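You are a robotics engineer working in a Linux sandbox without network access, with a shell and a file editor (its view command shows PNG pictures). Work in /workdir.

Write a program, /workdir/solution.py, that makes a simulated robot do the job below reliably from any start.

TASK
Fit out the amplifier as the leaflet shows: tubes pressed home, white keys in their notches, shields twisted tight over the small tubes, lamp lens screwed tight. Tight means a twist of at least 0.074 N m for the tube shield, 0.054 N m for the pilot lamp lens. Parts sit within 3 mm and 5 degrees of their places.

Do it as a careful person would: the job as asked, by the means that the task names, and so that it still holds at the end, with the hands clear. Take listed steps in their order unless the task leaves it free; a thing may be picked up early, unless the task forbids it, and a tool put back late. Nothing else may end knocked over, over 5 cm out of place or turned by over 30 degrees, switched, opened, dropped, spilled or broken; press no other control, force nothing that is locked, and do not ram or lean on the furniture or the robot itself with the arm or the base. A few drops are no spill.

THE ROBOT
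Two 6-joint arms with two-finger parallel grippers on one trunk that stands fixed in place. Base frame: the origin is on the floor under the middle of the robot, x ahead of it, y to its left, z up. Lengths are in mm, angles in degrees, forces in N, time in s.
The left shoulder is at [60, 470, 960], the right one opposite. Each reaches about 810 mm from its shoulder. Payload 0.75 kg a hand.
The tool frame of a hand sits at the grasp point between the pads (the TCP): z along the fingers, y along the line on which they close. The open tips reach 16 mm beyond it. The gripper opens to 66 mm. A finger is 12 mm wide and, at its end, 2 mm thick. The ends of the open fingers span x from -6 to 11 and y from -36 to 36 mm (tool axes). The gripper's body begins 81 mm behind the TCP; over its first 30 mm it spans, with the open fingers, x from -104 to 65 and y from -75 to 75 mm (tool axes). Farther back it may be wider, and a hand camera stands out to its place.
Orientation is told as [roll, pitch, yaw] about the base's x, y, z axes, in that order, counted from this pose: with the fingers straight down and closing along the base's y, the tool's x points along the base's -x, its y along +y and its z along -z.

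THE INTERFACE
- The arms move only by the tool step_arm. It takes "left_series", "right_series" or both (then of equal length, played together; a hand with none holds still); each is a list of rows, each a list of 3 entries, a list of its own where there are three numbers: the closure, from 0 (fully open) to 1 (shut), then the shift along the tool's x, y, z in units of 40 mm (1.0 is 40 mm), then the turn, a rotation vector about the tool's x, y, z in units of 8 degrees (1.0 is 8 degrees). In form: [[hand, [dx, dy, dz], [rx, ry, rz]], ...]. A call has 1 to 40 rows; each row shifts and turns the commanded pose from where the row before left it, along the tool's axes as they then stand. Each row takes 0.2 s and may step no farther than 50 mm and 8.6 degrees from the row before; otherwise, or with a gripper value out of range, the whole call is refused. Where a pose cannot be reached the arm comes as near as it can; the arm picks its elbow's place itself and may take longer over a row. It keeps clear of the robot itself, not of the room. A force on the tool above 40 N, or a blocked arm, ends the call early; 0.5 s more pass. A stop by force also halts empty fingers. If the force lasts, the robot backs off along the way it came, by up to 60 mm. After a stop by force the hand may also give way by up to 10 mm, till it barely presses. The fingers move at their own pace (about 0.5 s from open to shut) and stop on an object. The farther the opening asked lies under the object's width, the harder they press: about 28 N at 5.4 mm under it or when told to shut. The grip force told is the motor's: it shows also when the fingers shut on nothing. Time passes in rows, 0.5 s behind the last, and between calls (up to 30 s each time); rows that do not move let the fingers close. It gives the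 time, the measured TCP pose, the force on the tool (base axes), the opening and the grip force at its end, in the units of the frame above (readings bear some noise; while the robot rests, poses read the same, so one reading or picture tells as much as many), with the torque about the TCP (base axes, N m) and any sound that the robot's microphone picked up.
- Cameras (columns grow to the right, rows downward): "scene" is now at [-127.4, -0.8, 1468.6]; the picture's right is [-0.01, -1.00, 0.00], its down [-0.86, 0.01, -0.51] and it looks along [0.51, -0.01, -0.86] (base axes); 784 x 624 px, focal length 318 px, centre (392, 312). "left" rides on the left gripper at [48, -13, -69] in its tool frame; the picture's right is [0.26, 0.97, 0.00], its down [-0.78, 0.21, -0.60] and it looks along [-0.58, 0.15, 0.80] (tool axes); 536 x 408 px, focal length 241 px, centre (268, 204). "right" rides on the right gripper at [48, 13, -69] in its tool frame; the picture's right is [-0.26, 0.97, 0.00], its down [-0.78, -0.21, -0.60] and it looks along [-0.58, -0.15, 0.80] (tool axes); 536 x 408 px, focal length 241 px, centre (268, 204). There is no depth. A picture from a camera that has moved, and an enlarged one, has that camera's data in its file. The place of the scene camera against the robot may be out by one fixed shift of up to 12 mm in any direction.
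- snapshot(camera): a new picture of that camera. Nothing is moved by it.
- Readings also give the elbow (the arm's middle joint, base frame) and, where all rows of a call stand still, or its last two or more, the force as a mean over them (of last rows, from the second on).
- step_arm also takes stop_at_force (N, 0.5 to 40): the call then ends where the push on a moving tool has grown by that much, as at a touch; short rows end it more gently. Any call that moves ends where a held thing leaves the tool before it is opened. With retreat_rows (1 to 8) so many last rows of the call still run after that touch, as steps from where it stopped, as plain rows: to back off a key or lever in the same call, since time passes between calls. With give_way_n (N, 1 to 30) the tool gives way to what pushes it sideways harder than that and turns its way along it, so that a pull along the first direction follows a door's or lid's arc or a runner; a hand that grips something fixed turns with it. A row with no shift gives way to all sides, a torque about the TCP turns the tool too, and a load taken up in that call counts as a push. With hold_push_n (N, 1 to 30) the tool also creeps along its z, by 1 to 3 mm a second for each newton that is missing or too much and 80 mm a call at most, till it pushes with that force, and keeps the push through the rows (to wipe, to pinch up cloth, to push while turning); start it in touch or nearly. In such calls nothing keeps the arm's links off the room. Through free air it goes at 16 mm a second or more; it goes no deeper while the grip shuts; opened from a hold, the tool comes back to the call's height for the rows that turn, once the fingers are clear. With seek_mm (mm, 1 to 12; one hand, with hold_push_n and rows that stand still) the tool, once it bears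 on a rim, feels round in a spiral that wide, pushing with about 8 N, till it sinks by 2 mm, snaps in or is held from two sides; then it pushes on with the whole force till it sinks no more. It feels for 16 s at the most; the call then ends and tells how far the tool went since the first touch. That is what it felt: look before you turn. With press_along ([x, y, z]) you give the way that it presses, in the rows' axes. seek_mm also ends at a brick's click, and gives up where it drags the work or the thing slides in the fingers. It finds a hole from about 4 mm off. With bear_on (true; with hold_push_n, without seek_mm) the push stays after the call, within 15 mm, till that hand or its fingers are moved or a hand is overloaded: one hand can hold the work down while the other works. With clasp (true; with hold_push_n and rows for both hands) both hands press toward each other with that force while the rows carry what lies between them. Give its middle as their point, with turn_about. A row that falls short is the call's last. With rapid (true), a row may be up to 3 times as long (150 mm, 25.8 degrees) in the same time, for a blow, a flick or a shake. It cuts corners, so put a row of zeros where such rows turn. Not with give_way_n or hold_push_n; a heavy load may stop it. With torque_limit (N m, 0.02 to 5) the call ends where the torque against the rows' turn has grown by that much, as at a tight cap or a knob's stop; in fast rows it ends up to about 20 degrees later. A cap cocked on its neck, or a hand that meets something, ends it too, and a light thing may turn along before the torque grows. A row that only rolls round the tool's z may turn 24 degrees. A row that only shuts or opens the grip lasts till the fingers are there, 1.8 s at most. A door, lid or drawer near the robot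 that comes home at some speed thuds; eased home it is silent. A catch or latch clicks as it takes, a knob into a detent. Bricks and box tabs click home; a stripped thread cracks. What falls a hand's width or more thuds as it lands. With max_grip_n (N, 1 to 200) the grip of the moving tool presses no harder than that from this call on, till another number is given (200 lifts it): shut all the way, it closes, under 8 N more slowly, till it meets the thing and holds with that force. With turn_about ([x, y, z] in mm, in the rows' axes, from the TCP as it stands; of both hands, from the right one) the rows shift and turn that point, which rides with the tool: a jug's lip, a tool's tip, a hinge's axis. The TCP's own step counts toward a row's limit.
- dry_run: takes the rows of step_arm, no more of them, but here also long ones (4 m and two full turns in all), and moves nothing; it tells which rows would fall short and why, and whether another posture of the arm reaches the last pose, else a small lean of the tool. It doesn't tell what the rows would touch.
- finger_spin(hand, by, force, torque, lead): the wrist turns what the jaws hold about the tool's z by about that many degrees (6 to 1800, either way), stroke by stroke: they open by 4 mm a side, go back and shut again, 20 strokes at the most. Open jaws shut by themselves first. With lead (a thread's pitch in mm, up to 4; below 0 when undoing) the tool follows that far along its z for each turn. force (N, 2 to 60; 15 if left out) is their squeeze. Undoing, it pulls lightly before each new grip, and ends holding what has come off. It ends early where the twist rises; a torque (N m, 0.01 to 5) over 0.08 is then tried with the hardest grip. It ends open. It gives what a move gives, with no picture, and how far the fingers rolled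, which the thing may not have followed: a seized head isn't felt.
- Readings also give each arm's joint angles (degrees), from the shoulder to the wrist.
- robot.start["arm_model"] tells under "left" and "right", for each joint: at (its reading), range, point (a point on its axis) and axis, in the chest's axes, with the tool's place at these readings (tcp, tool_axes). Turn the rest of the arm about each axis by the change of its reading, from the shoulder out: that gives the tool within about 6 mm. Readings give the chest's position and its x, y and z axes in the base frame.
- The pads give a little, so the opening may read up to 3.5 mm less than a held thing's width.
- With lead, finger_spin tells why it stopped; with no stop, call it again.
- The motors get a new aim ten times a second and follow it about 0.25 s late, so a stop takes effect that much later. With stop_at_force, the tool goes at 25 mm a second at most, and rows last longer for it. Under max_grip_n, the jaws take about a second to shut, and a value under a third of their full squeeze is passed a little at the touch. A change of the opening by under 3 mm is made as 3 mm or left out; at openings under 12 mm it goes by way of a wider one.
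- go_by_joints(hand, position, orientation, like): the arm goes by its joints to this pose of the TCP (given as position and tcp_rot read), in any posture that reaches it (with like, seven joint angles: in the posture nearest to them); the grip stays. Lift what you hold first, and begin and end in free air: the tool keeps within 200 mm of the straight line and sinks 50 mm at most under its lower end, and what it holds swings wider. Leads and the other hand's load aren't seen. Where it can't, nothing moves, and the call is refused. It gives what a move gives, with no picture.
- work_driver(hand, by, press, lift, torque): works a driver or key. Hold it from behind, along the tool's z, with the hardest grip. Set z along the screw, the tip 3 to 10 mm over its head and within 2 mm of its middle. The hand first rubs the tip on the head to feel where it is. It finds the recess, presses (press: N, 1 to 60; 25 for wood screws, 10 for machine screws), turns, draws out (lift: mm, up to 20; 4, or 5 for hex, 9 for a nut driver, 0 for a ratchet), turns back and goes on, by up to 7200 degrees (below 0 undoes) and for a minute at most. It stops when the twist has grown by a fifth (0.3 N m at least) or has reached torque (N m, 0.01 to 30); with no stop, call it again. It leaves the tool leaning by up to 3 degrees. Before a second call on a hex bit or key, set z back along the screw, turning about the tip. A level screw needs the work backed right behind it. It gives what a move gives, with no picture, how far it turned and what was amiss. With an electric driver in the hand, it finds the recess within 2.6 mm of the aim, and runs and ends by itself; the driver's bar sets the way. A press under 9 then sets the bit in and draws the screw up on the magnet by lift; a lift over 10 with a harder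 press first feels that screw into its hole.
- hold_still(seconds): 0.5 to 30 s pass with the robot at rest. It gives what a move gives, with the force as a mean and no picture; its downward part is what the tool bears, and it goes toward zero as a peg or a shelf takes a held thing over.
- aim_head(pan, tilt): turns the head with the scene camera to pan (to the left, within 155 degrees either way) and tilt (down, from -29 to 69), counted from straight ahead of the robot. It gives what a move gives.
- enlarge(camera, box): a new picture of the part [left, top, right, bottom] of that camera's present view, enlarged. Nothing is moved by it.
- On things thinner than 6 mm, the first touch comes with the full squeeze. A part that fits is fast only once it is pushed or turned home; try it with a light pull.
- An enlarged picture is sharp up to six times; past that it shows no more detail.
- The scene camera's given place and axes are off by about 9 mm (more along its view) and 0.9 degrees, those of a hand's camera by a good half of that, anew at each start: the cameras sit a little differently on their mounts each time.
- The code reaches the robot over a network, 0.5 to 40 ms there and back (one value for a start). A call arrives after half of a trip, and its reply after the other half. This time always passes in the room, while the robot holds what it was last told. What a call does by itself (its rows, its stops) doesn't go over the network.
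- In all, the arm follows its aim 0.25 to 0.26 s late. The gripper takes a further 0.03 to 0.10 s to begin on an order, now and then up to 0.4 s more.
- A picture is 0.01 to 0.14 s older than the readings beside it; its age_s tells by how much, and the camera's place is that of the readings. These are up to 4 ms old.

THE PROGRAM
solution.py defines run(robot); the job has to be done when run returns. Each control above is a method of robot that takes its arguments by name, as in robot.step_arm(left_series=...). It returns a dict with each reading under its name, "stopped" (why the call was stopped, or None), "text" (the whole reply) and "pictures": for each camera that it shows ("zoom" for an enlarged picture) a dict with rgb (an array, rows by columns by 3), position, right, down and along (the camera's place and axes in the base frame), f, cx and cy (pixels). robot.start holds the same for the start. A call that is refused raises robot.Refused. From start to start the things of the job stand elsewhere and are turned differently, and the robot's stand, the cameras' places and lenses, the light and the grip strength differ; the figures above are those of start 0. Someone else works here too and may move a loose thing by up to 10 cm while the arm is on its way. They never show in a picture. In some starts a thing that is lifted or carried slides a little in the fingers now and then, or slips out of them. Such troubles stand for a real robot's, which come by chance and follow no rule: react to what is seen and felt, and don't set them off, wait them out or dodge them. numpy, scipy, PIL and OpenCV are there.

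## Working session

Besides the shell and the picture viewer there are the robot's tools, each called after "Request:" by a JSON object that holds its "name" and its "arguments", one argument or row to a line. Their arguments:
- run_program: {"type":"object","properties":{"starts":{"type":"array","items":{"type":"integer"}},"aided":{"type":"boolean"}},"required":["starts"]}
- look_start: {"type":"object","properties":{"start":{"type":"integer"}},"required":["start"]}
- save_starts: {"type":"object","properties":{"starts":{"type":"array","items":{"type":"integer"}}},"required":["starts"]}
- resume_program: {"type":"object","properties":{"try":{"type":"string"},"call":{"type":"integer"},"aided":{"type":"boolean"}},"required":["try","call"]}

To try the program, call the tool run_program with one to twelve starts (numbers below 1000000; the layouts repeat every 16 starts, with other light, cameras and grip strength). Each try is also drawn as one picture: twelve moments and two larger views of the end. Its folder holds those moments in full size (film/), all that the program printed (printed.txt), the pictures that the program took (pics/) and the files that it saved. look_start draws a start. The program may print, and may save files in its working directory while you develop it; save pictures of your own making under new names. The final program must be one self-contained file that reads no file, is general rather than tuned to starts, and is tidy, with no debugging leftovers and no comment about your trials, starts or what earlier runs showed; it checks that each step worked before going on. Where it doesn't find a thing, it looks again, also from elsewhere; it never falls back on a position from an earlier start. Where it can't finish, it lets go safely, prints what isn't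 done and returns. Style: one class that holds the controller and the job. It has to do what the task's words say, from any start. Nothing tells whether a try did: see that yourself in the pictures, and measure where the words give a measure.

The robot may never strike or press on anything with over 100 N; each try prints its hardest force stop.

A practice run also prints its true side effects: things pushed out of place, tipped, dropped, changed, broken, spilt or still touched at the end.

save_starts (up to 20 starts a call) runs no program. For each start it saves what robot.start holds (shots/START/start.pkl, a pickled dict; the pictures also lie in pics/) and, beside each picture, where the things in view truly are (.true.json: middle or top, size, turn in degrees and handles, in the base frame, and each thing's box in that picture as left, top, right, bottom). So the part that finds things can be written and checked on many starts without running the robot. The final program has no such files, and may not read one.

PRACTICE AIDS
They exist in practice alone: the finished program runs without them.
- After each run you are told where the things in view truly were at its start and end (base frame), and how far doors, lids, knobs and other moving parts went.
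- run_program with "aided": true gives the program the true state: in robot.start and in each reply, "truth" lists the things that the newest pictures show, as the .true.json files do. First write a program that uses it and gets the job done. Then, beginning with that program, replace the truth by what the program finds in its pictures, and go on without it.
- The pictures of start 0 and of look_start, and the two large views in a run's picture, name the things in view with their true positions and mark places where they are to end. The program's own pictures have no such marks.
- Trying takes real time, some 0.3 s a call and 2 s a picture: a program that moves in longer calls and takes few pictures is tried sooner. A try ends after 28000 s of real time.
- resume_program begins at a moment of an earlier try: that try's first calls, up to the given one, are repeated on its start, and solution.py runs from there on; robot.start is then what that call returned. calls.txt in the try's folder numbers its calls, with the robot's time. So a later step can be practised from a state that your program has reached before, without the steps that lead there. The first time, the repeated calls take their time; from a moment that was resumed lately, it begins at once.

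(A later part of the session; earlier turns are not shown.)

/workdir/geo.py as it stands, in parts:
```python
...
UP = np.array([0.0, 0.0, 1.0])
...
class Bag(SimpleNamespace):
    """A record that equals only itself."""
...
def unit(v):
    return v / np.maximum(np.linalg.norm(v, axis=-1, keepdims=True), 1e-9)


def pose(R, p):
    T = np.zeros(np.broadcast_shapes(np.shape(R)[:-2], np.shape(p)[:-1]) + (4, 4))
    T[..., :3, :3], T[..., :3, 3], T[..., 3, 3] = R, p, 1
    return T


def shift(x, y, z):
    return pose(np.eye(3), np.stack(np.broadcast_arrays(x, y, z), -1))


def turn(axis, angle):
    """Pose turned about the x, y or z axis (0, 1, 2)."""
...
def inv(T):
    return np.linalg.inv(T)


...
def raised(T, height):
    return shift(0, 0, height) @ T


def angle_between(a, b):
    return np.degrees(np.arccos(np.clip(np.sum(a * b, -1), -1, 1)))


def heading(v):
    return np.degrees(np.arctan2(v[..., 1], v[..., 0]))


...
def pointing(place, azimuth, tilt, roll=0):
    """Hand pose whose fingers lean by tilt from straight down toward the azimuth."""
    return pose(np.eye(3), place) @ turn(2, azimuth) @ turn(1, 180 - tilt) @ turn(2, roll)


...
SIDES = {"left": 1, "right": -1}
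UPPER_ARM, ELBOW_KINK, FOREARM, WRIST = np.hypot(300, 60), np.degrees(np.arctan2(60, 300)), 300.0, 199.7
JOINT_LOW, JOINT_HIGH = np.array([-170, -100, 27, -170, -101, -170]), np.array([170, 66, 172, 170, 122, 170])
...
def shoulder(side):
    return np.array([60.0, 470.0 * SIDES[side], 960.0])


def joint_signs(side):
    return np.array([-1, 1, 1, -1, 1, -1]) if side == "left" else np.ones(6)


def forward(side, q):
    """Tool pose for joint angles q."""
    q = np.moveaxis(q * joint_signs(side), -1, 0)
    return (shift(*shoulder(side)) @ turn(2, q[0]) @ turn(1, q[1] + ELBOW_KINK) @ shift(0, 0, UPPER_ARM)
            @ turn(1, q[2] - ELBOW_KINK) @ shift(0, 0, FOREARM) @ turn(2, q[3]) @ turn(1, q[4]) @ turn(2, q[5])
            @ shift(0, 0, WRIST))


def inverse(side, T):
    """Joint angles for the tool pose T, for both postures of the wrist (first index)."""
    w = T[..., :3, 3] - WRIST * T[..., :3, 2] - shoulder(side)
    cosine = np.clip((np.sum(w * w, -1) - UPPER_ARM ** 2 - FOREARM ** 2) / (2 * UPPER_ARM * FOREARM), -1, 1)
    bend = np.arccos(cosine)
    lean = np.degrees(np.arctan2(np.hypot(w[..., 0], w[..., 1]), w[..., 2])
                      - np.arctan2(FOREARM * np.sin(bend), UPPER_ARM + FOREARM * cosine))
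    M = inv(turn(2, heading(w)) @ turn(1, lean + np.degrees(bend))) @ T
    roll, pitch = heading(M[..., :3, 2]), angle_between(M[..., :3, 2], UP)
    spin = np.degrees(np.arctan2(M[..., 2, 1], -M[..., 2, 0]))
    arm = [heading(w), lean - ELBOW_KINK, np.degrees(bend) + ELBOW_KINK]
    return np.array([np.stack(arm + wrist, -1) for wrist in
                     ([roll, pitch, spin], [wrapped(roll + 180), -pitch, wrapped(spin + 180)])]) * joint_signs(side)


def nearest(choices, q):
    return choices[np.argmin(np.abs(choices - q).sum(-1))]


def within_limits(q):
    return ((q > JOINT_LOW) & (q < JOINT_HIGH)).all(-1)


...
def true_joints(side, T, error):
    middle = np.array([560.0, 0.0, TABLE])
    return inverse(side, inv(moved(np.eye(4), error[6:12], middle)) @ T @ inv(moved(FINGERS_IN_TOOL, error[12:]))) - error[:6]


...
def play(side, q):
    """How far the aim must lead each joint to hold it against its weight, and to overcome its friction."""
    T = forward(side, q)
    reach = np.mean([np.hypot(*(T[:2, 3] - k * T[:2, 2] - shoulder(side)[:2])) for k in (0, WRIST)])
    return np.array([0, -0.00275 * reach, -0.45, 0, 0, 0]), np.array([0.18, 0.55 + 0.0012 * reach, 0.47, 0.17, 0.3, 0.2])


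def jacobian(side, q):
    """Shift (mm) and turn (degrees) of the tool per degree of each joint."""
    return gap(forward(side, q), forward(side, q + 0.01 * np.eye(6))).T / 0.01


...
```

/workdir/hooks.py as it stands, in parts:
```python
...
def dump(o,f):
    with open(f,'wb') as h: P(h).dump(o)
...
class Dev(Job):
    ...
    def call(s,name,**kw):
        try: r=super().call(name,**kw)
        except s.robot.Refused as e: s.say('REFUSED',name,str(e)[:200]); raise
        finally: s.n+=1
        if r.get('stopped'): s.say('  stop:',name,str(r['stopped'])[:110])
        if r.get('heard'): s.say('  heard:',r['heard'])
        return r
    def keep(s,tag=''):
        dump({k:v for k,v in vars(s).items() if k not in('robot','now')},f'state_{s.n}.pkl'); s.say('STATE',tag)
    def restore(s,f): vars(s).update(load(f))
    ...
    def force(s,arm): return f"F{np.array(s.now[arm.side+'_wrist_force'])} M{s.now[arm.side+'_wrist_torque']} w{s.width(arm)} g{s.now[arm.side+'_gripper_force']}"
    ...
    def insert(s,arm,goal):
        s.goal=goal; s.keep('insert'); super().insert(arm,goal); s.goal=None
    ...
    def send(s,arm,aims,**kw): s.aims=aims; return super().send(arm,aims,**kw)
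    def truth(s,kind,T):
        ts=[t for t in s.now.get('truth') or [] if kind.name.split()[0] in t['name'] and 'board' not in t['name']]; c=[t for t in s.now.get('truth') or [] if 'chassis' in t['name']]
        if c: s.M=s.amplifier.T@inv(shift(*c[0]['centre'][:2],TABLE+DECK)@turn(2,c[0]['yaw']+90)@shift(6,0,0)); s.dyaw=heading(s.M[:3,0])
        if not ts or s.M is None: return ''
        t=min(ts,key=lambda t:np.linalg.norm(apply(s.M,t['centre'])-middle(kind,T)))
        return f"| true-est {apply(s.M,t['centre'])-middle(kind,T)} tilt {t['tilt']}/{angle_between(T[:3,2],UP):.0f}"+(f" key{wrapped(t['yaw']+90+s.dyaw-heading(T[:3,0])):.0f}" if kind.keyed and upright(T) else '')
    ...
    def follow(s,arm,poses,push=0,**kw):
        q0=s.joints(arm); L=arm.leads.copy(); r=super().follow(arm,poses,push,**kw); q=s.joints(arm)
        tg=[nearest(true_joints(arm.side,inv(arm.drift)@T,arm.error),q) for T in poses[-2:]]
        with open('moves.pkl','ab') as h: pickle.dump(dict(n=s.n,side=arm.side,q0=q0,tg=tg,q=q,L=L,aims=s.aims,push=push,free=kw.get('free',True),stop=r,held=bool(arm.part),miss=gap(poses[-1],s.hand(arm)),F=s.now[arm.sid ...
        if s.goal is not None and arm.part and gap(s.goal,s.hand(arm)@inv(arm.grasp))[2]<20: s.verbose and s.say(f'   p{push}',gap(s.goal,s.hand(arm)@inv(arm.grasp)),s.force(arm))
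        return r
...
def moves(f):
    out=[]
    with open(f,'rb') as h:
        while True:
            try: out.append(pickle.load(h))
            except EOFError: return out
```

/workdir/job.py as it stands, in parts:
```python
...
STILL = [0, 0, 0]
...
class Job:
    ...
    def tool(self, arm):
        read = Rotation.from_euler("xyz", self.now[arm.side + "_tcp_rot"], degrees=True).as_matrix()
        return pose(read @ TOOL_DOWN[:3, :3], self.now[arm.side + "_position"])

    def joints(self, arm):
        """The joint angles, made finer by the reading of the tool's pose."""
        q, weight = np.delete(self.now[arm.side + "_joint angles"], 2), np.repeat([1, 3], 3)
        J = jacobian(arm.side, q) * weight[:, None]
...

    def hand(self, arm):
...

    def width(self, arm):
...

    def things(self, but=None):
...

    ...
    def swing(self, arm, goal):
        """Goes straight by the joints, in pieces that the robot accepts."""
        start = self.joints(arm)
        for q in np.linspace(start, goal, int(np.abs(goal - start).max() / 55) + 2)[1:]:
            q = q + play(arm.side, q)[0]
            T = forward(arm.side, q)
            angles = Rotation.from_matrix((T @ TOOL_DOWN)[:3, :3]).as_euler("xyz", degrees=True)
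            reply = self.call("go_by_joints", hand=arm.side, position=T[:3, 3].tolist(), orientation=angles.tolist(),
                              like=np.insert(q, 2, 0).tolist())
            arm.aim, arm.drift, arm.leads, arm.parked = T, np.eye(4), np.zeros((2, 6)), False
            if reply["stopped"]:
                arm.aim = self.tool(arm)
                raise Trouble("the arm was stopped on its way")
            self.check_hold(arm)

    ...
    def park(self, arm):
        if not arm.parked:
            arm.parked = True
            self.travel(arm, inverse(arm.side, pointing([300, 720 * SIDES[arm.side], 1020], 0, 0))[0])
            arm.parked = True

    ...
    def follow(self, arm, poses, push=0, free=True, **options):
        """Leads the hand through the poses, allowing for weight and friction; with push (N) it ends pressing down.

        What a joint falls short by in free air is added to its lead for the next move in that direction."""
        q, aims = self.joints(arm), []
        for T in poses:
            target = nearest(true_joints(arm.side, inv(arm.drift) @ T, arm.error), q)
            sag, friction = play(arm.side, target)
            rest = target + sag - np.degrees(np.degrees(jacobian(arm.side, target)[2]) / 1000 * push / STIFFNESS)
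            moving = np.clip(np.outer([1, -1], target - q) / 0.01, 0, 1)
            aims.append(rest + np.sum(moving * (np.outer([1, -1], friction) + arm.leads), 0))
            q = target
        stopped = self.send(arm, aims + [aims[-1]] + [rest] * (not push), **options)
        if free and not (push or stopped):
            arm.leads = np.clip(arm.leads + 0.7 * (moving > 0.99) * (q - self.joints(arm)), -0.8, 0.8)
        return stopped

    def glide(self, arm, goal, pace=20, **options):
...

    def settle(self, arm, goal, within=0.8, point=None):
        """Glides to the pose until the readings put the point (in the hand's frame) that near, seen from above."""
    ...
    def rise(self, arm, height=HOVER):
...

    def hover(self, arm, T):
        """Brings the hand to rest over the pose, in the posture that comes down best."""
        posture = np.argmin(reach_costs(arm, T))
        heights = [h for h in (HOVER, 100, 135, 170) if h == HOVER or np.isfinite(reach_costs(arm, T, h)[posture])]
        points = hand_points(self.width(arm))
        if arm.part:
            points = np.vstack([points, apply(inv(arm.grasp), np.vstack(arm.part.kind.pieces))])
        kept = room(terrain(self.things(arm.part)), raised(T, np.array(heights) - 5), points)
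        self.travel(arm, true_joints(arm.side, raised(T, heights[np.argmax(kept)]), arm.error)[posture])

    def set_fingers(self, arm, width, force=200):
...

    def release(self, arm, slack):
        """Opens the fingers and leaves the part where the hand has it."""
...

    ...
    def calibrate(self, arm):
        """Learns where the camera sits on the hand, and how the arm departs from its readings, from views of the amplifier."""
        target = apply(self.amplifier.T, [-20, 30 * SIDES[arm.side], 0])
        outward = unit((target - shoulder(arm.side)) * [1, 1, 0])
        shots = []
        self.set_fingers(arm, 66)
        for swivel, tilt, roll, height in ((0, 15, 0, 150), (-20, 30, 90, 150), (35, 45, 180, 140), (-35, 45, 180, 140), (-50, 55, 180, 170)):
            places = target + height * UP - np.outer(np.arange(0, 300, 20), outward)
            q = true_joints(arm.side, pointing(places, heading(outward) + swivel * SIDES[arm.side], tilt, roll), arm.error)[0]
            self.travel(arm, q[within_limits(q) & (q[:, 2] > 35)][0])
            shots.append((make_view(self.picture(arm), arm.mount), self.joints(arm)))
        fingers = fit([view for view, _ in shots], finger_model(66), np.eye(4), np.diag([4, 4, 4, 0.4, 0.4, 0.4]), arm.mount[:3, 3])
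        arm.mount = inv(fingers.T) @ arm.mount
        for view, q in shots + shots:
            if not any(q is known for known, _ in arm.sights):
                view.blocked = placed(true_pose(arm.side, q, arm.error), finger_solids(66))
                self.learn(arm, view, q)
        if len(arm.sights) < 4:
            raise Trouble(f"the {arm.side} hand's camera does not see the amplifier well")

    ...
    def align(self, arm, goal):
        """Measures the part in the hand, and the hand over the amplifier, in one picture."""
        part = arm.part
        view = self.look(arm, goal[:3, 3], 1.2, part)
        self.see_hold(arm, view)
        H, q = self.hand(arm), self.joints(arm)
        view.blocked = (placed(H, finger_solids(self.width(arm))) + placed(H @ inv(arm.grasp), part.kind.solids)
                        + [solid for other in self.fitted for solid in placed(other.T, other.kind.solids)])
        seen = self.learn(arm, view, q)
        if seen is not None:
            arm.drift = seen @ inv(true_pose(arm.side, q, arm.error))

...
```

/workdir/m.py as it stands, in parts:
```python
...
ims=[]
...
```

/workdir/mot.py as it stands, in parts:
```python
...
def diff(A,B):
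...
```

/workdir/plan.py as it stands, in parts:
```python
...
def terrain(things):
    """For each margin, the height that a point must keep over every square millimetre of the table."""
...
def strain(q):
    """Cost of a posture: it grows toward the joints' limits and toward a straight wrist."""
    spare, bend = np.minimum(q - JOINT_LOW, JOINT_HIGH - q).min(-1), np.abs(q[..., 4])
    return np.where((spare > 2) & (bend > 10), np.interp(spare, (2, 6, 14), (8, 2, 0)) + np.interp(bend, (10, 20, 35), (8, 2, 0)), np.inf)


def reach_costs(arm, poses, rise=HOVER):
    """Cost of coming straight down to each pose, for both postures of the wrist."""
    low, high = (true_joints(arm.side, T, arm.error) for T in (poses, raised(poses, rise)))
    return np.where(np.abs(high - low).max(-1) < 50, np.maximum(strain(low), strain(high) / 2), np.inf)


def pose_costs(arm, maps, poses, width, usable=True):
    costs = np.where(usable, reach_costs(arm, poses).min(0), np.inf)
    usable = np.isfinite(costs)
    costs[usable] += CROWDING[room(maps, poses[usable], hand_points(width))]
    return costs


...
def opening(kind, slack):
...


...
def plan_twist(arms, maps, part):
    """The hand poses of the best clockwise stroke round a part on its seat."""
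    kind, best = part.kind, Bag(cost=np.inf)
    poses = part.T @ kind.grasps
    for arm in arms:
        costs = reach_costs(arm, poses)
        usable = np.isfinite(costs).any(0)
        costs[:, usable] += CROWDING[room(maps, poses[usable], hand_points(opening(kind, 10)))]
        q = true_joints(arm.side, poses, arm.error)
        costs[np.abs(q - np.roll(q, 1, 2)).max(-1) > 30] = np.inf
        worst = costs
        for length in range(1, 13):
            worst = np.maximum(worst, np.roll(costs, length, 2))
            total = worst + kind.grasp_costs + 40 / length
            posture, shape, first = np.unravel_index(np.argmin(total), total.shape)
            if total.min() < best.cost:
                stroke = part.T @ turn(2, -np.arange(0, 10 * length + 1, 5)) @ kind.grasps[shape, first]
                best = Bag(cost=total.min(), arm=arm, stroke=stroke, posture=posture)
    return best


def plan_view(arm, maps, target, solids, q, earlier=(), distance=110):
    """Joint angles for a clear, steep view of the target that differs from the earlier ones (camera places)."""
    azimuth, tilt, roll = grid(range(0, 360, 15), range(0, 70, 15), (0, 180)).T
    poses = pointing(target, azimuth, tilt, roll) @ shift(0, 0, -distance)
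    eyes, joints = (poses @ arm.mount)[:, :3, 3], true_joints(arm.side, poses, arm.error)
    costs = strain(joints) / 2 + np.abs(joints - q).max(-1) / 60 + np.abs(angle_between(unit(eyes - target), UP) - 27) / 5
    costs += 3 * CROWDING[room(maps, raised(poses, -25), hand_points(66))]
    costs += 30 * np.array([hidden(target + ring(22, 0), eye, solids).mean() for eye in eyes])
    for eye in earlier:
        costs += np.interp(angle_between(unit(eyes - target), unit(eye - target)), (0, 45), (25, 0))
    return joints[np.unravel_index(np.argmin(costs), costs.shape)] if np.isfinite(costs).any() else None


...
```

View /workdir/tmp/m.png

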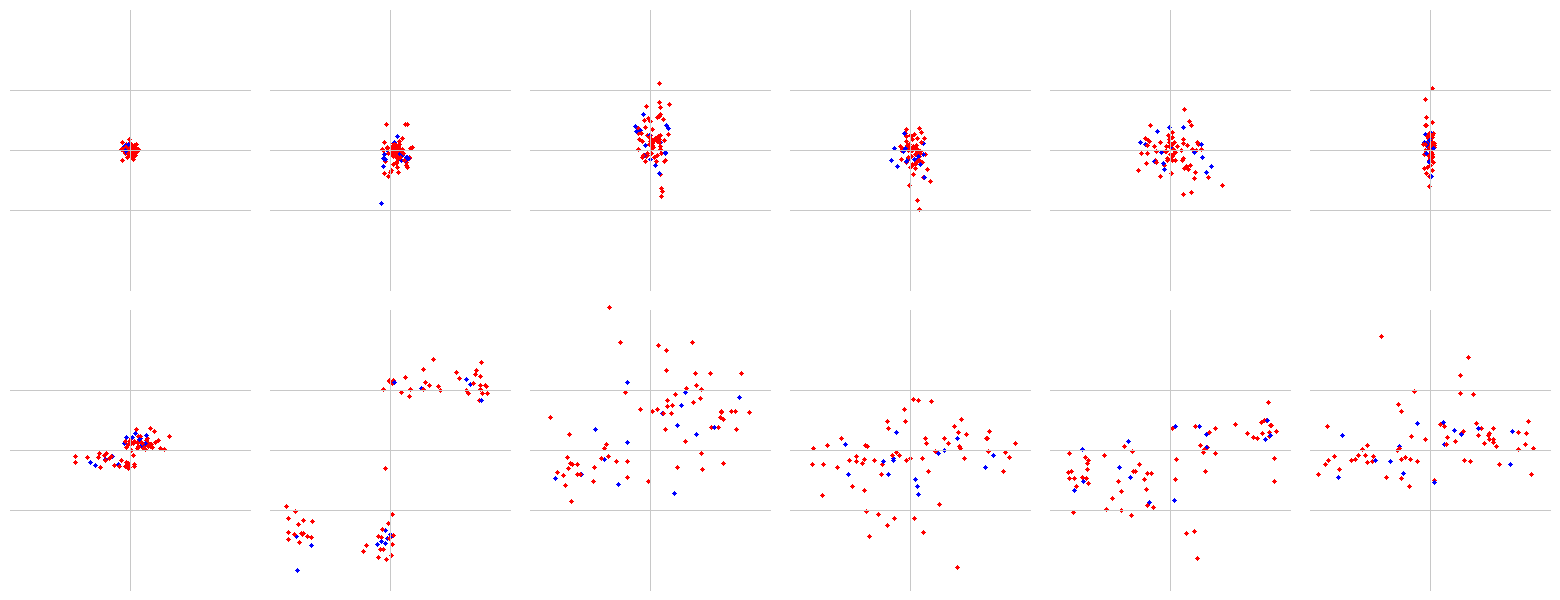

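```bash
cd /workdir; cat > tmp/an2.py <<'E'
import sys; sys.path.insert(0,'/workdir')
from hooks import *
import glob
np.set_printoptions(precision=2)
M=[m for f in sys.argv[1:] for g in glob.glob(f) for m in moves(g) if not m['push'] and not m['stop'] and m['free']]
E=[];S=[];D=[]
for m in M:
    sd,q=m['side'],m['q']; J=jacobian(sd,q); W=np.r_[m['F'],m['M']]
    tau=J.T@(W*np.repeat([0.18/np.pi,1],3)); sag,fr=play(sd,q)
    e=J@(m['aims'][-1]-q-sag); E.append(e); S.append(J@(m['aims'][-1]-m['aims'][-2])); D.append(J@(q-m['q0']))
    if 150<m['n']<196: print(m['n'],len(m['aims']),e,'| F',m['F'],'| step',S[-1][:3].round(), 'moved',D[-1][:3].round())
E,S=np.array(E),np.array(S); print(E.std(0),E.mean(0))
E
python tmp/an2.py runs/024_start25/moves.pkl; python - <<'E'
from hooks import *
M=moves('runs/024_start25/moves.pkl')
np.set_printoptions(precision=2)
for m in M:
    if 154<m['n']<162: print(m['n'],'tg-q0',m['tg'][-1]-m['q0'],'moved',m['q']-m['q0'],'lead',m['aims'][-2]-m['aims'][-1])
E
```

```text
154 6 [ 0.19  0.95 -0.78 -0.21 -0.14  0.12] | F [-2.0, 1.2, -1.9] | step [ 4.  0. 17.] moved [ -7.   0. -66.]
156 3 [-0.45 -0.64  2.95 -0.33 -0.11 -0.05] | F [3.1, -2.2, -1.3] | step [ 0.  1. -9.] moved [ 0.  2. -7.]
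157 3 [ 0.67 -0.67  2.89 -0.41 -0.06  0.15] | F [-4.4, 3.9, -1.6] | step [  1.   2. -11.] moved [-1.  0.  0.]
158 3 [-0.52  0.16 -2.46 -0.04  0.12 -0.17] | F [5.6, -4.1, -0.4] | step [ -3.   1. -22.] moved [ 1. -1.  5.]
159 3 [ 0.36 -0.06 -1.35 -0.16 -0.09 -0.17] | F [-5.3, 4.5, -1.8] | step [ 2. -3. 18.] moved [-1.  0. -1.]
160 3 [ 0.31  0.46 -2.91 -0.06 -0.13 -0.08] | F [-3.5, 2.1, 0.3] | step [ 2. -3. 19.] moved [ 0. -1.  2.]
161 3 [ 0.11 -0.88  2.47 -0.19 -0.11  0.02] | F [-3.4, 3.5, -1.7] | step [ 2. -3. 20.] moved [ 0.  1. -5.]
166 7 [-0.4   0.59 -9.2   0.43  0.42  0.21] | F [-7.7, 5.7, -1.9] | step [ -0.   1. -20.] moved [-3.  6. 80.]
175 5 [ 0.45 -0.48  0.95  0.27 -0.11 -0.13] | F [-1.7, 1.0, -0.7] | step [ 4. -3. 11.] moved [ -7.   1. -59.]
179 7 [-0.33  1.6   1.75  0.21 -0.07  0.03] | F [0.5, -1.0, -1.3] | step [ -3.   2. -11.] moved [-6.  1. 68.]
186 6 [ 0.75  0.71 -0.45  0.12 -0.05 -0.11] | F [0.7, -1.2, -0.9] | step [ 0. -3. 19.] moved [ -9.  -1. -70.]
188 3 [-1.21 -0.19 -1.36  0.03 -0.26 -0.13] | F [-3.3, 4.9, -0.4] | step [ -2.  -1. -13.] moved [ 2.  0. -3.]
189 3 [-0.83  0.59 -1.67  0.13  0.07 -0.14] | F [-1.4, 3.0, -1.5] | step [  2.   2. -12.] moved [-0. -1.  0.]
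190 3 [-0.7   1.79 -4.26  0.26 -0.11 -0.  ] | F [-3.3, 4.8, -0.2] | step [  1.   2. -12.] moved [-0. -1.  3.]
191 3 [-0.41  1.35 -1.24  0.14 -0.04  0.18] | F [-2.8, 4.2, -1.5] | step [  0.   2. -13.] moved [-0.  0. -3.]
192 3 [-0.58 -0.04 -1.65  0.05 -0.02 -0.24] | F [0.6, -0.9, -0.3] | step [  1.  -1. -13.] moved [0. 1. 0.]
193 3 [ 1.31  0.32  3.59  0.02 -0.35  0.24] | F [-2.9, 4.4, -0.7] | step [  1.   3. -15.] moved [-2. -0. -5.]
[0.85 0.75 2.12 0.18 0.16 0.14] [-0.09  0.09  0.16  0.01 -0.04  0.  ]
156 tg-q0 [ 0.02 -0.43  1.74 -0.36 -1.87  0.99] moved [-0.   -0.05  1.49 -0.59 -1.7   1.08] lead [ 0.12 -1.28  1.03 -0.17 -0.82  0.2 ]
157 tg-q0 [ 0.02 -0.38  0.25  0.22 -0.17 -0.09] moved [ 0.07 -0.23  0.43 -0.02 -0.18 -0.15] lead [ 0.13 -1.55  1.2   0.23 -0.94 -0.21]
158 tg-q0 [-0.05 -0.14 -0.18  0.25  0.01  0.06] moved [-0.01 -0.19 -0.54 -0.03  0.36  0.37] lead [-0.18 -1.65 -0.47  0.4   0.3   0.14]
159 tg-q0 [-0.04  0.05  0.36  0.28 -0.34 -0.32] moved [0.02 0.01 0.11 0.05 0.11 0.02] lead [-0.21  1.07  1.08  0.59 -0.93 -0.17]
160 tg-q0 [-0.07  0.04  0.25  0.23 -0.46 -0.34] moved [-0.01 -0.   -0.28  0.17  0.25 -0.15] lead [-0.26  1.1   1.25  0.75 -1.1  -0.41]
161 tg-q0 [-0.06  0.04  0.53  0.06 -0.71 -0.19] moved [-0.1   0.16  0.72  0.02 -0.8  -0.26] lead [-0.3   1.12  1.27  0.8  -1.1  -0.54]
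```

```bash
cd /workdir; cat > solution.py <<'E'
import sys; sys.path.insert(0,'/workdir')
from hooks import *
np.set_printoptions(precision=2)
def run(robot):
    j=Dev(robot); j.restore('/workdir/runs/024_start25/state_492.pkl'); A=j.arms[1]; j.goal=None
    q0=np.array([50,45,60,-60,35,70.])
    j.swing(A,j.joints(A)-[0,20,0,0,0,0]); j.swing(A,q0-[0,20,0,0,0,0]); j.swing(A,q0-[0,8,0,0,0,0]); q0=j.joints(A)
    base=q0+play('right',q0)[0]; j.send(A,[base]*3); out=[]
    for i in range(4): j.send(A,[base]*2); print('still',j.joints(A)-q0)
    for k in (1,2,4):
        q1=j.joints(A); row=[]
        for d in list(np.arange(0.5,3.1,.5))+list(np.arange(2.5,-3.1,-.5))+list(np.arange(-2.5,0.1,.5)):
            j.send(A,[base+d*np.eye(6)[k]]*3); row.append(j.joints(A)-q0); out.append((k,d,row[-1]))
        row=np.array(row); print(k,row[:,k]); print('  others sd',np.diff(row,axis=0).std(0))
    T=raised(j.amplifier.T@shift(*PREAMP[0],2.1),0)
    for q in ([62.2,49,60,116.2,-34.1,-103],[62.2,49,60,-63.8,28.4,77]):
        for lift in (16,10,5,0):
            try: j.swing(A,np.array(q)-[0,lift,0,0,0,0]); print('ok',lift,j.joints(A))
            except robot.Refused: print('refused',lift,j.joints(A)); break
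    print('\n'*40)
E
```

```text
(no output)
```

Request:
{"name": "resume_program", "arguments": {
  "try": "024_start25",
  "call": 492
}}

```text
start 25: the program ran to its end; ended at 694 s after 89 calls; force stops 0; side effects: amp shield2 is still touched; picture: runs/025_start25/film.png
truly, at the start (base frame, mm): amplifier chassis middle [520.0, -15.0, 801.0], turned -90.0 degrees; power tube middle [524.0, 380.0, 793.0], turned -48.0 degrees; power tube middle [527.0, 313.0, 793.0], turned -143.0 degrees; rectifier tube middle [530.0, 241.0, 787.0], turned -63.0 degrees; small glass tube middle [390.0, 288.0, 750.0], turned -23.0 degrees; small glass tube middle [468.0, 309.0, 779.0], turned -88.0 degrees; small glass tube middle [418.0, 412.0, 750.0], turned 79.0 degrees; tube shield middle [591.0, -253.0, 753.0], turned -15.0 degrees; tube shield middle [478.0, -283.0, 763.0], turned 79.0 degrees; tube shield middle [443.0, -355.0, 762.0], turned -57.0 degrees; pilot lamp lens middle [487.0, -374.0, 758.0], turned 33.0 degrees; tube holder middle [500.0, 310.0, 749.0], turned -88.0 degrees; shield board middle [505.0, -305.0, 744.0], turned -90.0 degrees
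truly, at the end (base frame, mm): amplifier chassis middle [520.0, -15.0, 801.0], turned -90.0 degrees; power tube middle [556.0, -15.0, 841.0], turned -91.0 degrees; power tube middle [556.0, 43.0, 841.0], turned -90.0 degrees; rectifier tube middle [556.0, -73.0, 835.0], turned -90.0 degrees; small glass tube middle [480.0, 30.0, 824.0], turned -15.0 degrees; small glass tube middle [480.0, 100.0, 824.0], turned -88.0 degrees; tube shield middle [478.0, -283.0, 763.0], turned 79.0 degrees; tube shield middle [483.0, 100.0, 915.0], turned -136.0 degrees; tube holder middle [500.0, 310.0, 749.0], turned -88.0 degrees; amplifier leaflet middle [771.0, -5.0, 873.0], turned -84.0 degrees; red patch lead middle [642.0, 330.0, 748.0]; grey cable mat middle [680.0, 355.0, 742.0], turned -90.0 degrees; blue patch lead middle [719.0, 330.0, 748.0]; red plug middle [621.0, 436.0, 751.0], turned 0.0 degrees; red plug middle [661.0, 436.0, 751.0], turned 0.0 degrees; blue plug middle [699.0, 436.0, 751.0], turned 0.0 degrees
still [-0.01  0.01 -0.38  1.02  0.13 -0.87]
still [-0.02  0.01 -0.39  1.03  0.09 -0.88]
still [-0.01 -0.02 -0.41  1.03  0.14 -0.87]
still [-0.01 -0.01 -0.46  1.02  0.11 -0.88]
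1 [-0.    0.02  0.41  0.71  1.17  1.64  1.67  1.66  1.66  1.64  1.61  1.53  0.91  0.44  0.09 -0.73 -1.23 -1.72 -1.75 -1.8  -1.78 -1.78 -1.74 -1.36]
  others sd [0.01 0.34 0.09 0.41 0.14 0.44]
2 [ 0.24  0.83  0.9   1.19  2.36  2.62  2.59  2.23  1.98  1.42  1.02  0.43 -0.29 -0.41 -1.22 -1.27 -2.09 -2.28 -2.29 -2.17 -1.44 -1.09 -0.44 -0.39]
  others sd [0.02 0.03 0.5  0.37 0.09 0.38]
4 [ 0.34  0.71  1.2   1.68  2.24  2.8   2.73  2.31  1.66  1.31  1.23  0.44 -0.57 -0.7  -0.87 -1.65 -2.17 -2.86 -2.38 -1.67 -1.69 -1.46 -1.   -0.46]
  others sd [0.02 0.02 0.04 0.2  0.52 0.21]
[575] REFUSED go_by_joints it found no way there; nothing moved
refused 16 [55.96 34.68 60.38 17.9   1.13 -6.1 ]
ok 16 [ 61.91  34.34  60.43 -63.07  28.01  76.34]
ok 10 [ 62.    37.63  60.3  -63.08  28.19  76.43]
ok 5 [ 62.    42.66  60.32 -63.67  28.23  76.83]
ok 0 [ 62.06  47.56  60.16 -64.1   28.3   77.72]
```

```bash
cd /workdir; grep -v '^$' runs/025*/printed.txt | cut -c1-230
```

```text
still [-0.01  0.01 -0.38  1.02  0.13 -0.87]
still [-0.02  0.01 -0.39  1.03  0.09 -0.88]
still [-0.01 -0.02 -0.41  1.03  0.14 -0.87]
still [-0.01 -0.01 -0.46  1.02  0.11 -0.88]
1 [-0.    0.02  0.41  0.71  1.17  1.64  1.67  1.66  1.66  1.64  1.61  1.53  0.91  0.44  0.09 -0.73 -1.23 -1.72 -1.75 -1.8  -1.78 -1.78 -1.74 -1.36]
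  others sd [0.01 0.34 0.09 0.41 0.14 0.44]
2 [ 0.24  0.83  0.9   1.19  2.36  2.62  2.59  2.23  1.98  1.42  1.02  0.43 -0.29 -0.41 -1.22 -1.27 -2.09 -2.28 -2.29 -2.17 -1.44 -1.09 -0.44 -0.39]
  others sd [0.02 0.03 0.5  0.37 0.09 0.38]
4 [ 0.34  0.71  1.2   1.68  2.24  2.8   2.73  2.31  1.66  1.31  1.23  0.44 -0.57 -0.7  -0.87 -1.65 -2.17 -2.86 -2.38 -1.67 -1.69 -1.46 -1.   -0.46]
  others sd [0.02 0.02 0.04 0.2  0.52 0.21]
[575] REFUSED go_by_joints it found no way there; nothing moved
refused 16 [55.96 34.68 60.38 17.9   1.13 -6.1 ]
ok 16 [ 61.91  34.34  60.43 -63.07  28.01  76.34]
ok 10 [ 62.    37.63  60.3  -63.08  28.19  76.43]
ok 5 [ 62.    42.66  60.32 -63.67  28.23  76.83]
ok 0 [ 62.06  47.56  60.16 -64.1   28.3   77.72]
```

```bash
cd /workdir; python - <<'E'
import re
s=open('geo.py').read()
old=s[s.index('    roll, pitch = heading(M['):s.index('def within_limits')]
new='''    roll, pitch = heading(M[..., :3, 2]), angle_between(M[..., :3, 2], UP)
    spin = np.degrees(np.arctan2(M[..., 2, 1], -M[..., 2, 0]))
    return np.stack([heading(w), lean - ELBOW_KINK, np.degrees(bend) + ELBOW_KINK, roll, pitch, spin], -1) * joint_signs(side)


'''
s=s.replace(old,new).replace('"""Joint angles for the tool pose T, for both postures of the wrist (first index)."""','"""Joint angles for the tool pose T, with the elbow up and the wrist bent forward."""')
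open('geo.py','w').write(s)
s=open('plan.py').read()
s=s.replace("np.minimum(q - JOINT_LOW, JOINT_HIGH - q).min(-1), np.abs(q[..., 4])","np.minimum(q - JOINT_LOW, JOINT_HIGH - q).min(-1), q[..., 4]")
s=s.replace('"""Cost of coming straight down to each pose, for both postures of the wrist."""','"""Cost of coming straight down to each pose."""')
s=s.replace("reach_costs(arm, poses).min(0)","reach_costs(arm, poses)")
old=s[s.index("        costs = reach_costs(arm, poses)\n        usable = np.isfinite(costs).any(0)"):s.index("    return best\n")]
new='''        costs = pose_costs(arm, maps, poses, opening(kind, 10))
        q = true_joints(arm.side, poses, arm.error)
        costs[np.abs(q - np.roll(q, 1, 1)).max(-1) > 30] = np.inf
        worst = costs
        for length in range(1, 13):
            worst = np.maximum(worst, np.roll(costs, length, 1))
            total = worst + kind.grasp_costs + 40 / length
            shape, first = np.unravel_index(np.argmin(total), total.shape)
            if total.min() < best.cost:
                best = Bag(cost=total.min(), arm=arm, stroke=part.T @ turn(2, -np.arange(0, 10 * length + 1, 5)) @ kind.grasps[shape, first])
'''
s=s.replace(old,new)
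s=s.replace("return joints[np.unravel_index(np.argmin(costs), costs.shape)] if","return joints[np.argmin(costs)] if")
open('plan.py','w').write(s)
s=open('job.py').read()
s=s.replace("1020], 0, 0))[0])","1020], 0, 0)))")
s=s.replace("nearest(true_joints(arm.side, inv(arm.drift) @ T, arm.error), q)","true_joints(arm.side, inv(arm.drift) @ T, arm.error)")
s=s.replace("tilt, roll), arm.error)[0]","tilt, roll), arm.error)")
s=s.replace('''        """Brings the hand to rest over the pose, in the posture that comes down best."""
        posture = np.argmin(reach_costs(arm, T))
''','''        """Brings the hand to rest over the pose, high enough to be clear of the things around."""
''').replace("reach_costs(arm, T, h)[posture]","reach_costs(arm, T, h)").replace("arm.error)[posture])","arm.error))")
s=s.replace("arm.leads + 0.7 * (moving > 0.99) * (q - self.joints(arm)), -0.8, 0.8)","arm.leads + (moving > 0.99) * (q - self.joints(arm)) * [0.5, 0.5, 0.25, 0, 0, 0], -0.5, 0.5)")
s=s.replace("arm.aim, arm.drift, arm.leads, arm.parked = T, np.eye(4), np.zeros((2, 6)), False","arm.aim, arm.drift, arm.parked = T, np.eye(4), False")
s=s.replace("q[within_limits(q) & (q[:, 2] > 35)][0]","q[np.isfinite(strain(q)) & (q[:, 2] > 35)][0]")
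open('job.py','w').write(s)
s=open('hooks.py').read()
s=s.replace("nearest(true_joints(arm.side,inv(arm.drift)@T,arm.error),q)","true_joints(arm.side,inv(arm.drift)@T,arm.error)")
open('hooks.py','w').write(s)
from plan import *
for side in SIDES:
  for A in ((520,-67),(520,85),(624,40),(624,-40),(570,0)):
    target=np.array([A[0]-20,A[1]+30*SIDES[side],795.]); outward=unit((target-shoulder(side))*[1,1,0]); o=[]
    for swivel,tilt,roll,height in ((0, 15, 0, 150), (-20, 30, 90, 150), (35, 45, 180, 140), (-35, 45, 180, 140), (-50, 55, 180, 170)):
        q=true_joints(side,pointing(target+height*UP-np.outer(np.arange(0,300,20),outward),heading(outward)+swivel*SIDES[side],tilt,roll),np.zeros(18)); ok=np.isfinite(strain(q))&(q[:,2]>35)
        o.append((int(np.argmax(ok))*20,q[np.argmax(ok)][3:].round().astype(int).tolist()) if ok.any() else None)
    print(side,A,o)
E
export OMP_NUM_THREADS=1 OPENBLAS_NUM_THREADS=1; python tplan.py 2>&1 | tail -20 | sed 's/po|[^ (]* //g; s/re|[^ (]* //; s/sm|[^ (]* //g; s/ [0-9]s\]/]/g; s/sm-l[0-9]*[v^] //g'
```

```text
left (520, -67) [(60, [0, 80, 0]), (20, [13, 61, -117]), (0, [-38, 52, -121]), (0, [38, 52, 121]), (0, [52, 67, 105])]
left (520, 85) [(0, [0, 68, 0]), (0, [16, 47, -122]), (0, [-50, 41, -102]), (0, [50, 41, 102]), (0, [62, 58, 84])]
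left (624, 40) [(80, [0, 75, 0]), (20, [13, 62, -116]), (0, [-37, 53, -122]), (0, [37, 53, 122]), (20, [54, 64, 100])]
left (624, -40) [(120, [0, 78, 0]), (60, [12, 66, -115]), (40, [-36, 56, -124]), (40, [36, 56, 124]), (60, [53, 66, 103])]
left (570, 0) [(60, [0, 75, 0]), (0, [13, 63, -116]), (0, [-39, 50, -118]), (0, [39, 50, 118]), (0, [54, 65, 101])]
right (520, -67) [(0, [0, 70, 0]), (0, [16, 48, 58]), (0, [-49, 42, -104]), (0, [49, 42, 104]), (0, [61, 58, 85])]
right (520, 85) [(80, [0, 77, 0]), (40, [13, 60, 62]), (0, [-36, 56, -124]), (0, [36, 56, 124]), (20, [53, 66, 103])]
right (624, 40) [(120, [0, 78, 0]), (80, [13, 61, 62]), (40, [-36, 56, -124]), (40, [36, 56, 124]), (60, [53, 66, 103])]
right (624, -40) [(80, [0, 75, 0]), (20, [13, 63, 63]), (0, [-37, 53, -122]), (0, [37, 53, 122]), (20, [54, 64, 100])]
right (570, 0) [(60, [0, 75, 0]), (0, [13, 64, 63]), (0, [-39, 50, -118]), (0, [39, 50, 118]), (0, [54, 65, 101])]
 0 re-l50vSr60v sm-l50v(11,11) sm-l60v(12,13) sh-r50v~l110/20 sh-r50v~r110/30 sh-[inf Dinf]XXX~r120/10 le-[inf D17 105mm a0.2 t24]r80v~r120/10  0.7s
 1 po-l50vSr30v re-[inf D11 80mm a1.0 t16]l70vSr30v sm-[16 D17 60mm a0.3 t23]l100v sm-[20 D4 30mm a0.0 t6]l40v sh-r50v~l110/20 sh-r60v~r110/30 sh-r100v(10,26)Lr50v~r120/10 le|r10v~r120/10  0.8s
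 2 sm-[inf D15 30mm a1.0 t17]l40v sh-r60v~l120/10 sh-r80v~l110/30 sh-r90v~r120/30 le|r10v~r120/10  0.7s
 3 sm-[16 D4 20mm a0.1 t16]l40v sm-[inf D17 45mm a1.0 t18]l50v sh-r70vSl60v~l120/10 sh-r80v~l120/30 sh-[17 Dinf]r100^(17,40)Ll50v~l90/40 le|r20v~r80/20  0.8s
 4 sm-[33 D5 20mm a0.1 t1]l50v sm-[inf D7 30mm a0.1 t4]l60v sh-r50vSl10v~l120/10 sh-r70^~l110/30 sh-r90v~l80/40 le|r20v~r100/30  0.7s
 5 sh-r40vSl60v~l120/10 sh-r90vLl50v~l120/20 sh-[35 D20 130mm a1.0 t26]r80v~l100/30 le|r40v~r90/30  0.7s
 6 re-[inf D13 105mm a1.0 t15]l50vSr60v sm-[14 D5 30mm a0.1 t2]l60v sm-[inf Dinf]XXX sh-r50v~l100/30 sh-r80v~r90/40 sh-r90v~r120/30 le|r10v~r120/10  0.7s
 7 re-[inf Dinf]XXX sm-[31 D5 20mm a0.1 t1]l50v sh-r70v~l100/30 sh-r80v~r90/40 sh-[33 D18 60mm a0.1 t15]r90v(13,15)~r120/30 le|r10v~r120/10  0.7s
 8 sm-l60v(12,24)Sr30v sh-r50v~l80/40 sh-r70^~r60/40 sh-r40v~r110/40 le|r10v~r100/20  0.6s
 9 sm-[13 D4 20mm a0.0 t1]l70v sh-r70^~l120/10 sh-r50v~l110/30 sh-r60v~r120/30 le|r10v~r120/10  0.8s
10 po-l70vSr50v sm-[inf D14 80mm a0.1 t15]l70^ sh-r60v~l120/10 sh-r80v~l110/30 sh-[inf D22 130mm a1.0 t39]r70v~r120/30 le|r10v~r120/10  0.8s
11 re-[51 D9 20mm a0.2 t26]l50vSr60v sh-r50v~l110/20 sh-r90v~r110/30 sh-r60v~r120/10 le|r50v~r120/10  0.8s
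12 po-[36 D5 30mm a0.1 t2]l50vSr40v sh-r70v~l120/10 sh-r70v~l120/30 sh-r80v~r110/30 le|r10v~r120/10  0.8s
13 po-l60vSl50v po-[36 D11 130mm a1.0 t3]l70vSr40v sm-[17 D7 60mm a0.1 t3]l70v sm-[inf D7 30mm a0.0 t2]l70v sh-r60v~l120/10 sh-r70v~l110/30 sh-r80v~r120/30 le|r10v~r120/10  0.8s
15 po-l50vSl50v re-[60 Dinf]l100v(60,103)Lr60vSr40v sm-[31 D11 30mm a1.0 t15]l70v sh-r60vSl60v~l120/10 sh-r70v~l120/30 sh-r90v~l90/40 le|r20v~r80/20  0.7s
```

```bash
cd /workdir; cat >> hooks.py <<'E'
def brief(r): return ' / '.join(l for l in r['text'].split('\n') if not any(k in l for k in('left_','right_','chest','head pan','joint','truth')))[:500]
def true_of(j,kind,T):
    j.call('snapshot',camera='scene'); return j.truth(kind,T)
def resume(robot,f):
    j=Dev(robot); j.restore('/workdir/runs/'+f); return j
def end(): print('\n'*40)
E
cat > solution.py <<'E'
import sys; sys.path.insert(0,'/workdir')
from hooks import *
def run(robot):
    j=resume(robot,'024_start25/state_492.pkl'); A=j.arms[1]; goal=j.goal; part=A.part
    j.hover(A,goal@A.grasp); j.align(A,goal)
    j.settle(A,raised(goal@A.grasp,60),0.7,inv(A.grasp)[:3,3]); j.align(A,goal); j.settle(A,raised(goal@A.grasp,57),0.7,inv(A.grasp)[:3,3])
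    j.glide(A,raised(goal@A.grasp,35),5); print(gap(goal,j.hand(A)@inv(A.grasp)))
    j.glide(A,raised(goal@A.grasp,11),5); j.align(A,goal); j.keep('over')
    down=(-j.tool(A)[2,:3]).tolist()
    r=j.call('step_arm',right_series=[[1,STILL,STILL]]*5,hold_push_n=8,seek_mm=3,press_along=down); print(brief(r)); print(gap(goal,j.hand(A)@inv(A.grasp)),j.force(A),true_of(j,SHIELD,goal))
    j.align(A,goal)
    j.release(A,10); print(true_of(j,SHIELD,goal)); A.aim=j.tool(A); j.rise(A); j.loose.remove(part); part.T=goal; j.fitted.append(part); print(true_of(j,SHIELD,goal)); j.keep('placed')
    end()
E
```

```text
(no output)
```

Request:
{"name": "resume_program", "arguments": {
  "try": "024_start25",
  "call": 492,
  "aided": true
}}

```text
start 25: the program ran to its end; ended at 623 s after 26 calls; force stops 0; side effects: none; picture: runs/026_start25/film.png
truly, at the start (base frame, mm): amplifier chassis middle [520.0, -15.0, 801.0], turned -90.0 degrees; power tube middle [524.0, 380.0, 793.0], turned -48.0 degrees; power tube middle [527.0, 313.0, 793.0], turned -143.0 degrees; rectifier tube middle [530.0, 241.0, 787.0], turned -63.0 degrees; small glass tube middle [390.0, 288.0, 750.0], turned -23.0 degrees; small glass tube middle [468.0, 309.0, 779.0], turned -88.0 degrees; small glass tube middle [418.0, 412.0, 750.0], turned 79.0 degrees; tube shield middle [591.0, -253.0, 753.0], turned -15.0 degrees; tube shield middle [478.0, -283.0, 763.0], turned 79.0 degrees; tube shield middle [443.0, -355.0, 762.0], turned -57.0 degrees; pilot lamp lens middle [487.0, -374.0, 758.0], turned 33.0 degrees; tube holder middle [500.0, 310.0, 749.0], turned -88.0 degrees; shield board middle [505.0, -305.0, 744.0], turned -90.0 degrees
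truly, at the end (base frame, mm): amplifier chassis middle [520.0, -15.0, 801.0], turned -90.0 degrees; power tube middle [556.0, -15.0, 841.0], turned -91.0 degrees; power tube middle [556.0, 43.0, 841.0], turned -90.0 degrees; rectifier tube middle [556.0, -73.0, 835.0], turned -90.0 degrees; small glass tube middle [480.0, 30.0, 824.0], turned -15.0 degrees; tube shield middle [478.0, -283.0, 763.0], turned 79.0 degrees; tube shield middle [481.0, 101.0, 834.0], turned -134.0 degrees; tube holder middle [500.0, 310.0, 749.0], turned -88.0 degrees; amplifier leaflet middle [771.0, -5.0, 873.0], turned -84.0 degrees; red patch lead middle [642.0, 330.0, 748.0]; grey cable mat middle [680.0, 355.0, 742.0], turned -90.0 degrees; blue patch lead middle [719.0, 330.0, 748.0]; red plug middle [621.0, 436.0, 751.0], turned 0.0 degrees; red plug middle [661.0, 436.0, 751.0], turned 0.0 degrees; blue plug middle [699.0, 436.0, 751.0], turned 0.0 degrees
[498]   hold m0.44/101 [-0.  -0.3  0.3 -0.7 -0.1  0. ] | true-est [ 0.2 -0.3  0.2] tilt 1/1
[498]   learn right m0.72 n26 None
[504]   hold m0.48/102 [-0.4  0.2 -0.1  0.3  0.1  0. ] | true-est [ 0.3 -0.3  0.3] tilt 1/0
[504]   learn right m0.57 n75 None
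[-1.6 -1.4 32.  -0.3  0.4  0.1]
[510]    p0 [-1.  -0.   9.6 -0.1  0.2  0.3] F[-0.7 -2.8 -0.8] M[0.05, 0.03, 0.13] w25.2 g33.5
[511]   hold m0.46/103 [ 0.1  0.1  0.1  0.3 -0.  -0. ] | true-est [0.8 0.  0.2] tilt 0/0
[511]   learn right m0.57 n144 [ 0.5  0.2  0.9  0.1  0.2 -0.1]
[511] STATE over
[512]   stop: step_arm stopped in row 5 (right hand): it sank and bears again, or is held from two sides; the commanded pose is now t
[512]   heard: pop
t: 619.9 / the right tool went since the first touch: [2.8, 2.0, -6.6] / heard: pop / stopped in row 5 (right hand): it sank and bears again, or is held from two sides; the commanded pose is now the measured one
[ 5.5  4.1  6.3  1.7 -1.6 -0.2] F[-0.4  1.4  0.6] M[0.02, 0.01, 0.04] w25.2 g32.7 | true-est [2.  2.  6.9] tilt 4/0
[514]   hold m0.48/91 [-0.8 -2.   0.9 -2.1  0.3  0. ] | true-est [-2.5 -0.2 -0.3] tilt 4/2
[514]   learn right m0.52 n142 [ 0.   0.1 -0.1 -0.   0.3 -0.1]
[515]   heard: snap
| true-est [1.  1.  6.9] tilt 2/0
| true-est [1.  1.  6.9] tilt 2/0
[518] STATE placed
```

```bash
cd /workdir/runs/026*; python /workdir/m.py 2 536 'o*align.jpg'
```

```text
(no output)
```

View /workdir/tmp/m.png

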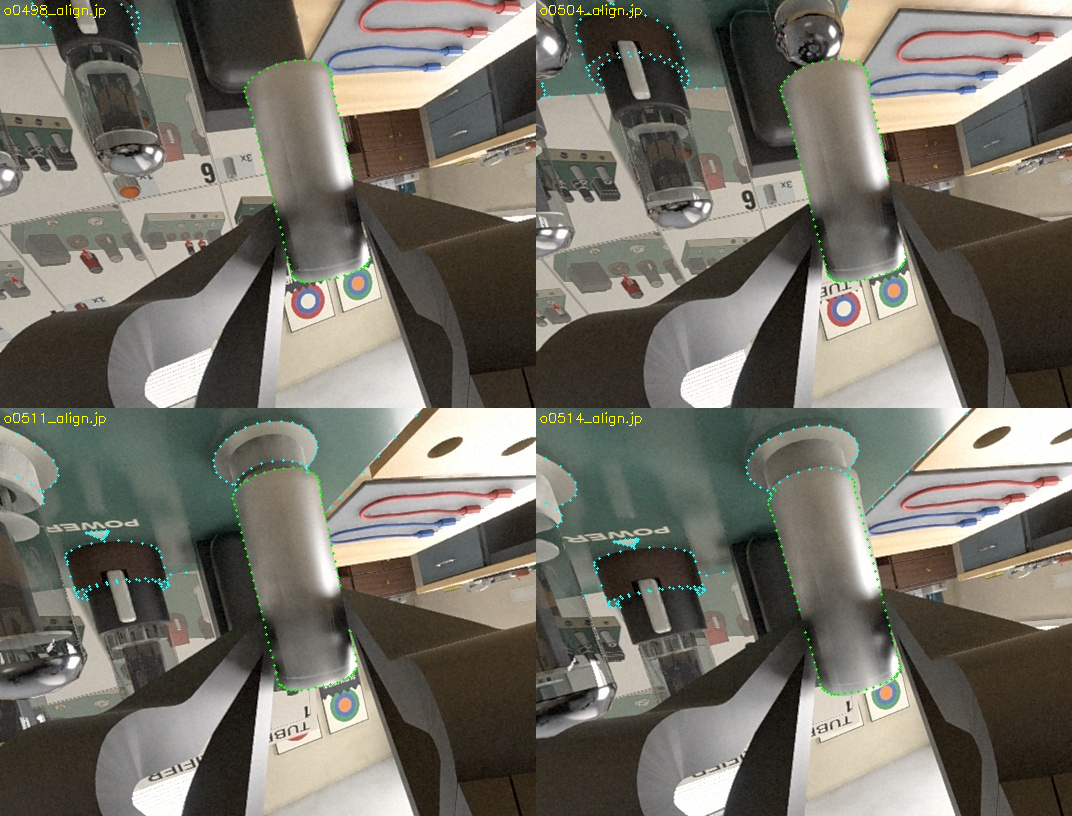

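```bash
cd /workdir; tail -2 runs/026*/calls.txt; cat > solution.py <<'E'
import sys; sys.path.insert(0,'/workdir')
from hooks import *
def run(robot):
    j=resume(robot,'026_start25/state_511.pkl'); A=j.arms[1]; goal=j.goal; part=A.part; j.goal=None
    T=goal@A.grasp
    j.release(A,3.5); print('released',j.width(A),true_of(j,SHIELD,goal))
    j.glide(A,raised(T,4)); 
    for y in (3,-3,3.5,-3.5,0):
        j.glide(A,raised(T,4)@shift(0,y,0),2,free=False); print(y,(inv(raised(T,4))@j.hand(A))[:3,3],true_of(j,SHIELD,goal))
    j.set_fingers(A,36); j.rise(A); j.loose.remove(part); part.T=goal; j.fitted.append(part); print(true_of(j,SHIELD,goal)); j.keep('placed')
    j.fitted.remove(part); w=plan_twist(j.arms,terrain(j.things()),part); j.fitted.append(part); A=w.arm; print(A.side,len(w.stroke),angle_between(w.stroke[0][:3,2],-UP),(inv(goal)@w.stroke[0])[:3,3])
    j.set_fingers(A,36); j.hover(A,w.stroke[0]); j.glide(A,raised(w.stroke[0],20)); j.glide(A,w.stroke[0],5); j.keep('at stroke'); dump(w.stroke,'stroke.pkl')
    def yaw():
        j.call('snapshot',camera='scene'); t=[t for t in j.now['truth'] if 'shield' in t['name'] and t['centre'][2]>800][0]; return t['yaw'],t['centre'],t['tilt']
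    for k in range(4):
        print('before',yaw()); j.set_fingers(A,0,16); print(j.force(A))
        j.follow(A,w.stroke[1:],free=False,torque_limit=0.1); print('turned',gap(w.stroke[0],j.hand(A)),j.force(A),yaw())
        j.set_fingers(A,36); a=gap(w.stroke[0],j.hand(A))[5]; j.follow(A,w.stroke[:max(1,int(-a/5))][::-1])
    end()
E
```

```text
517 623.4 s step_arm
518 623.4 s snapshot
```

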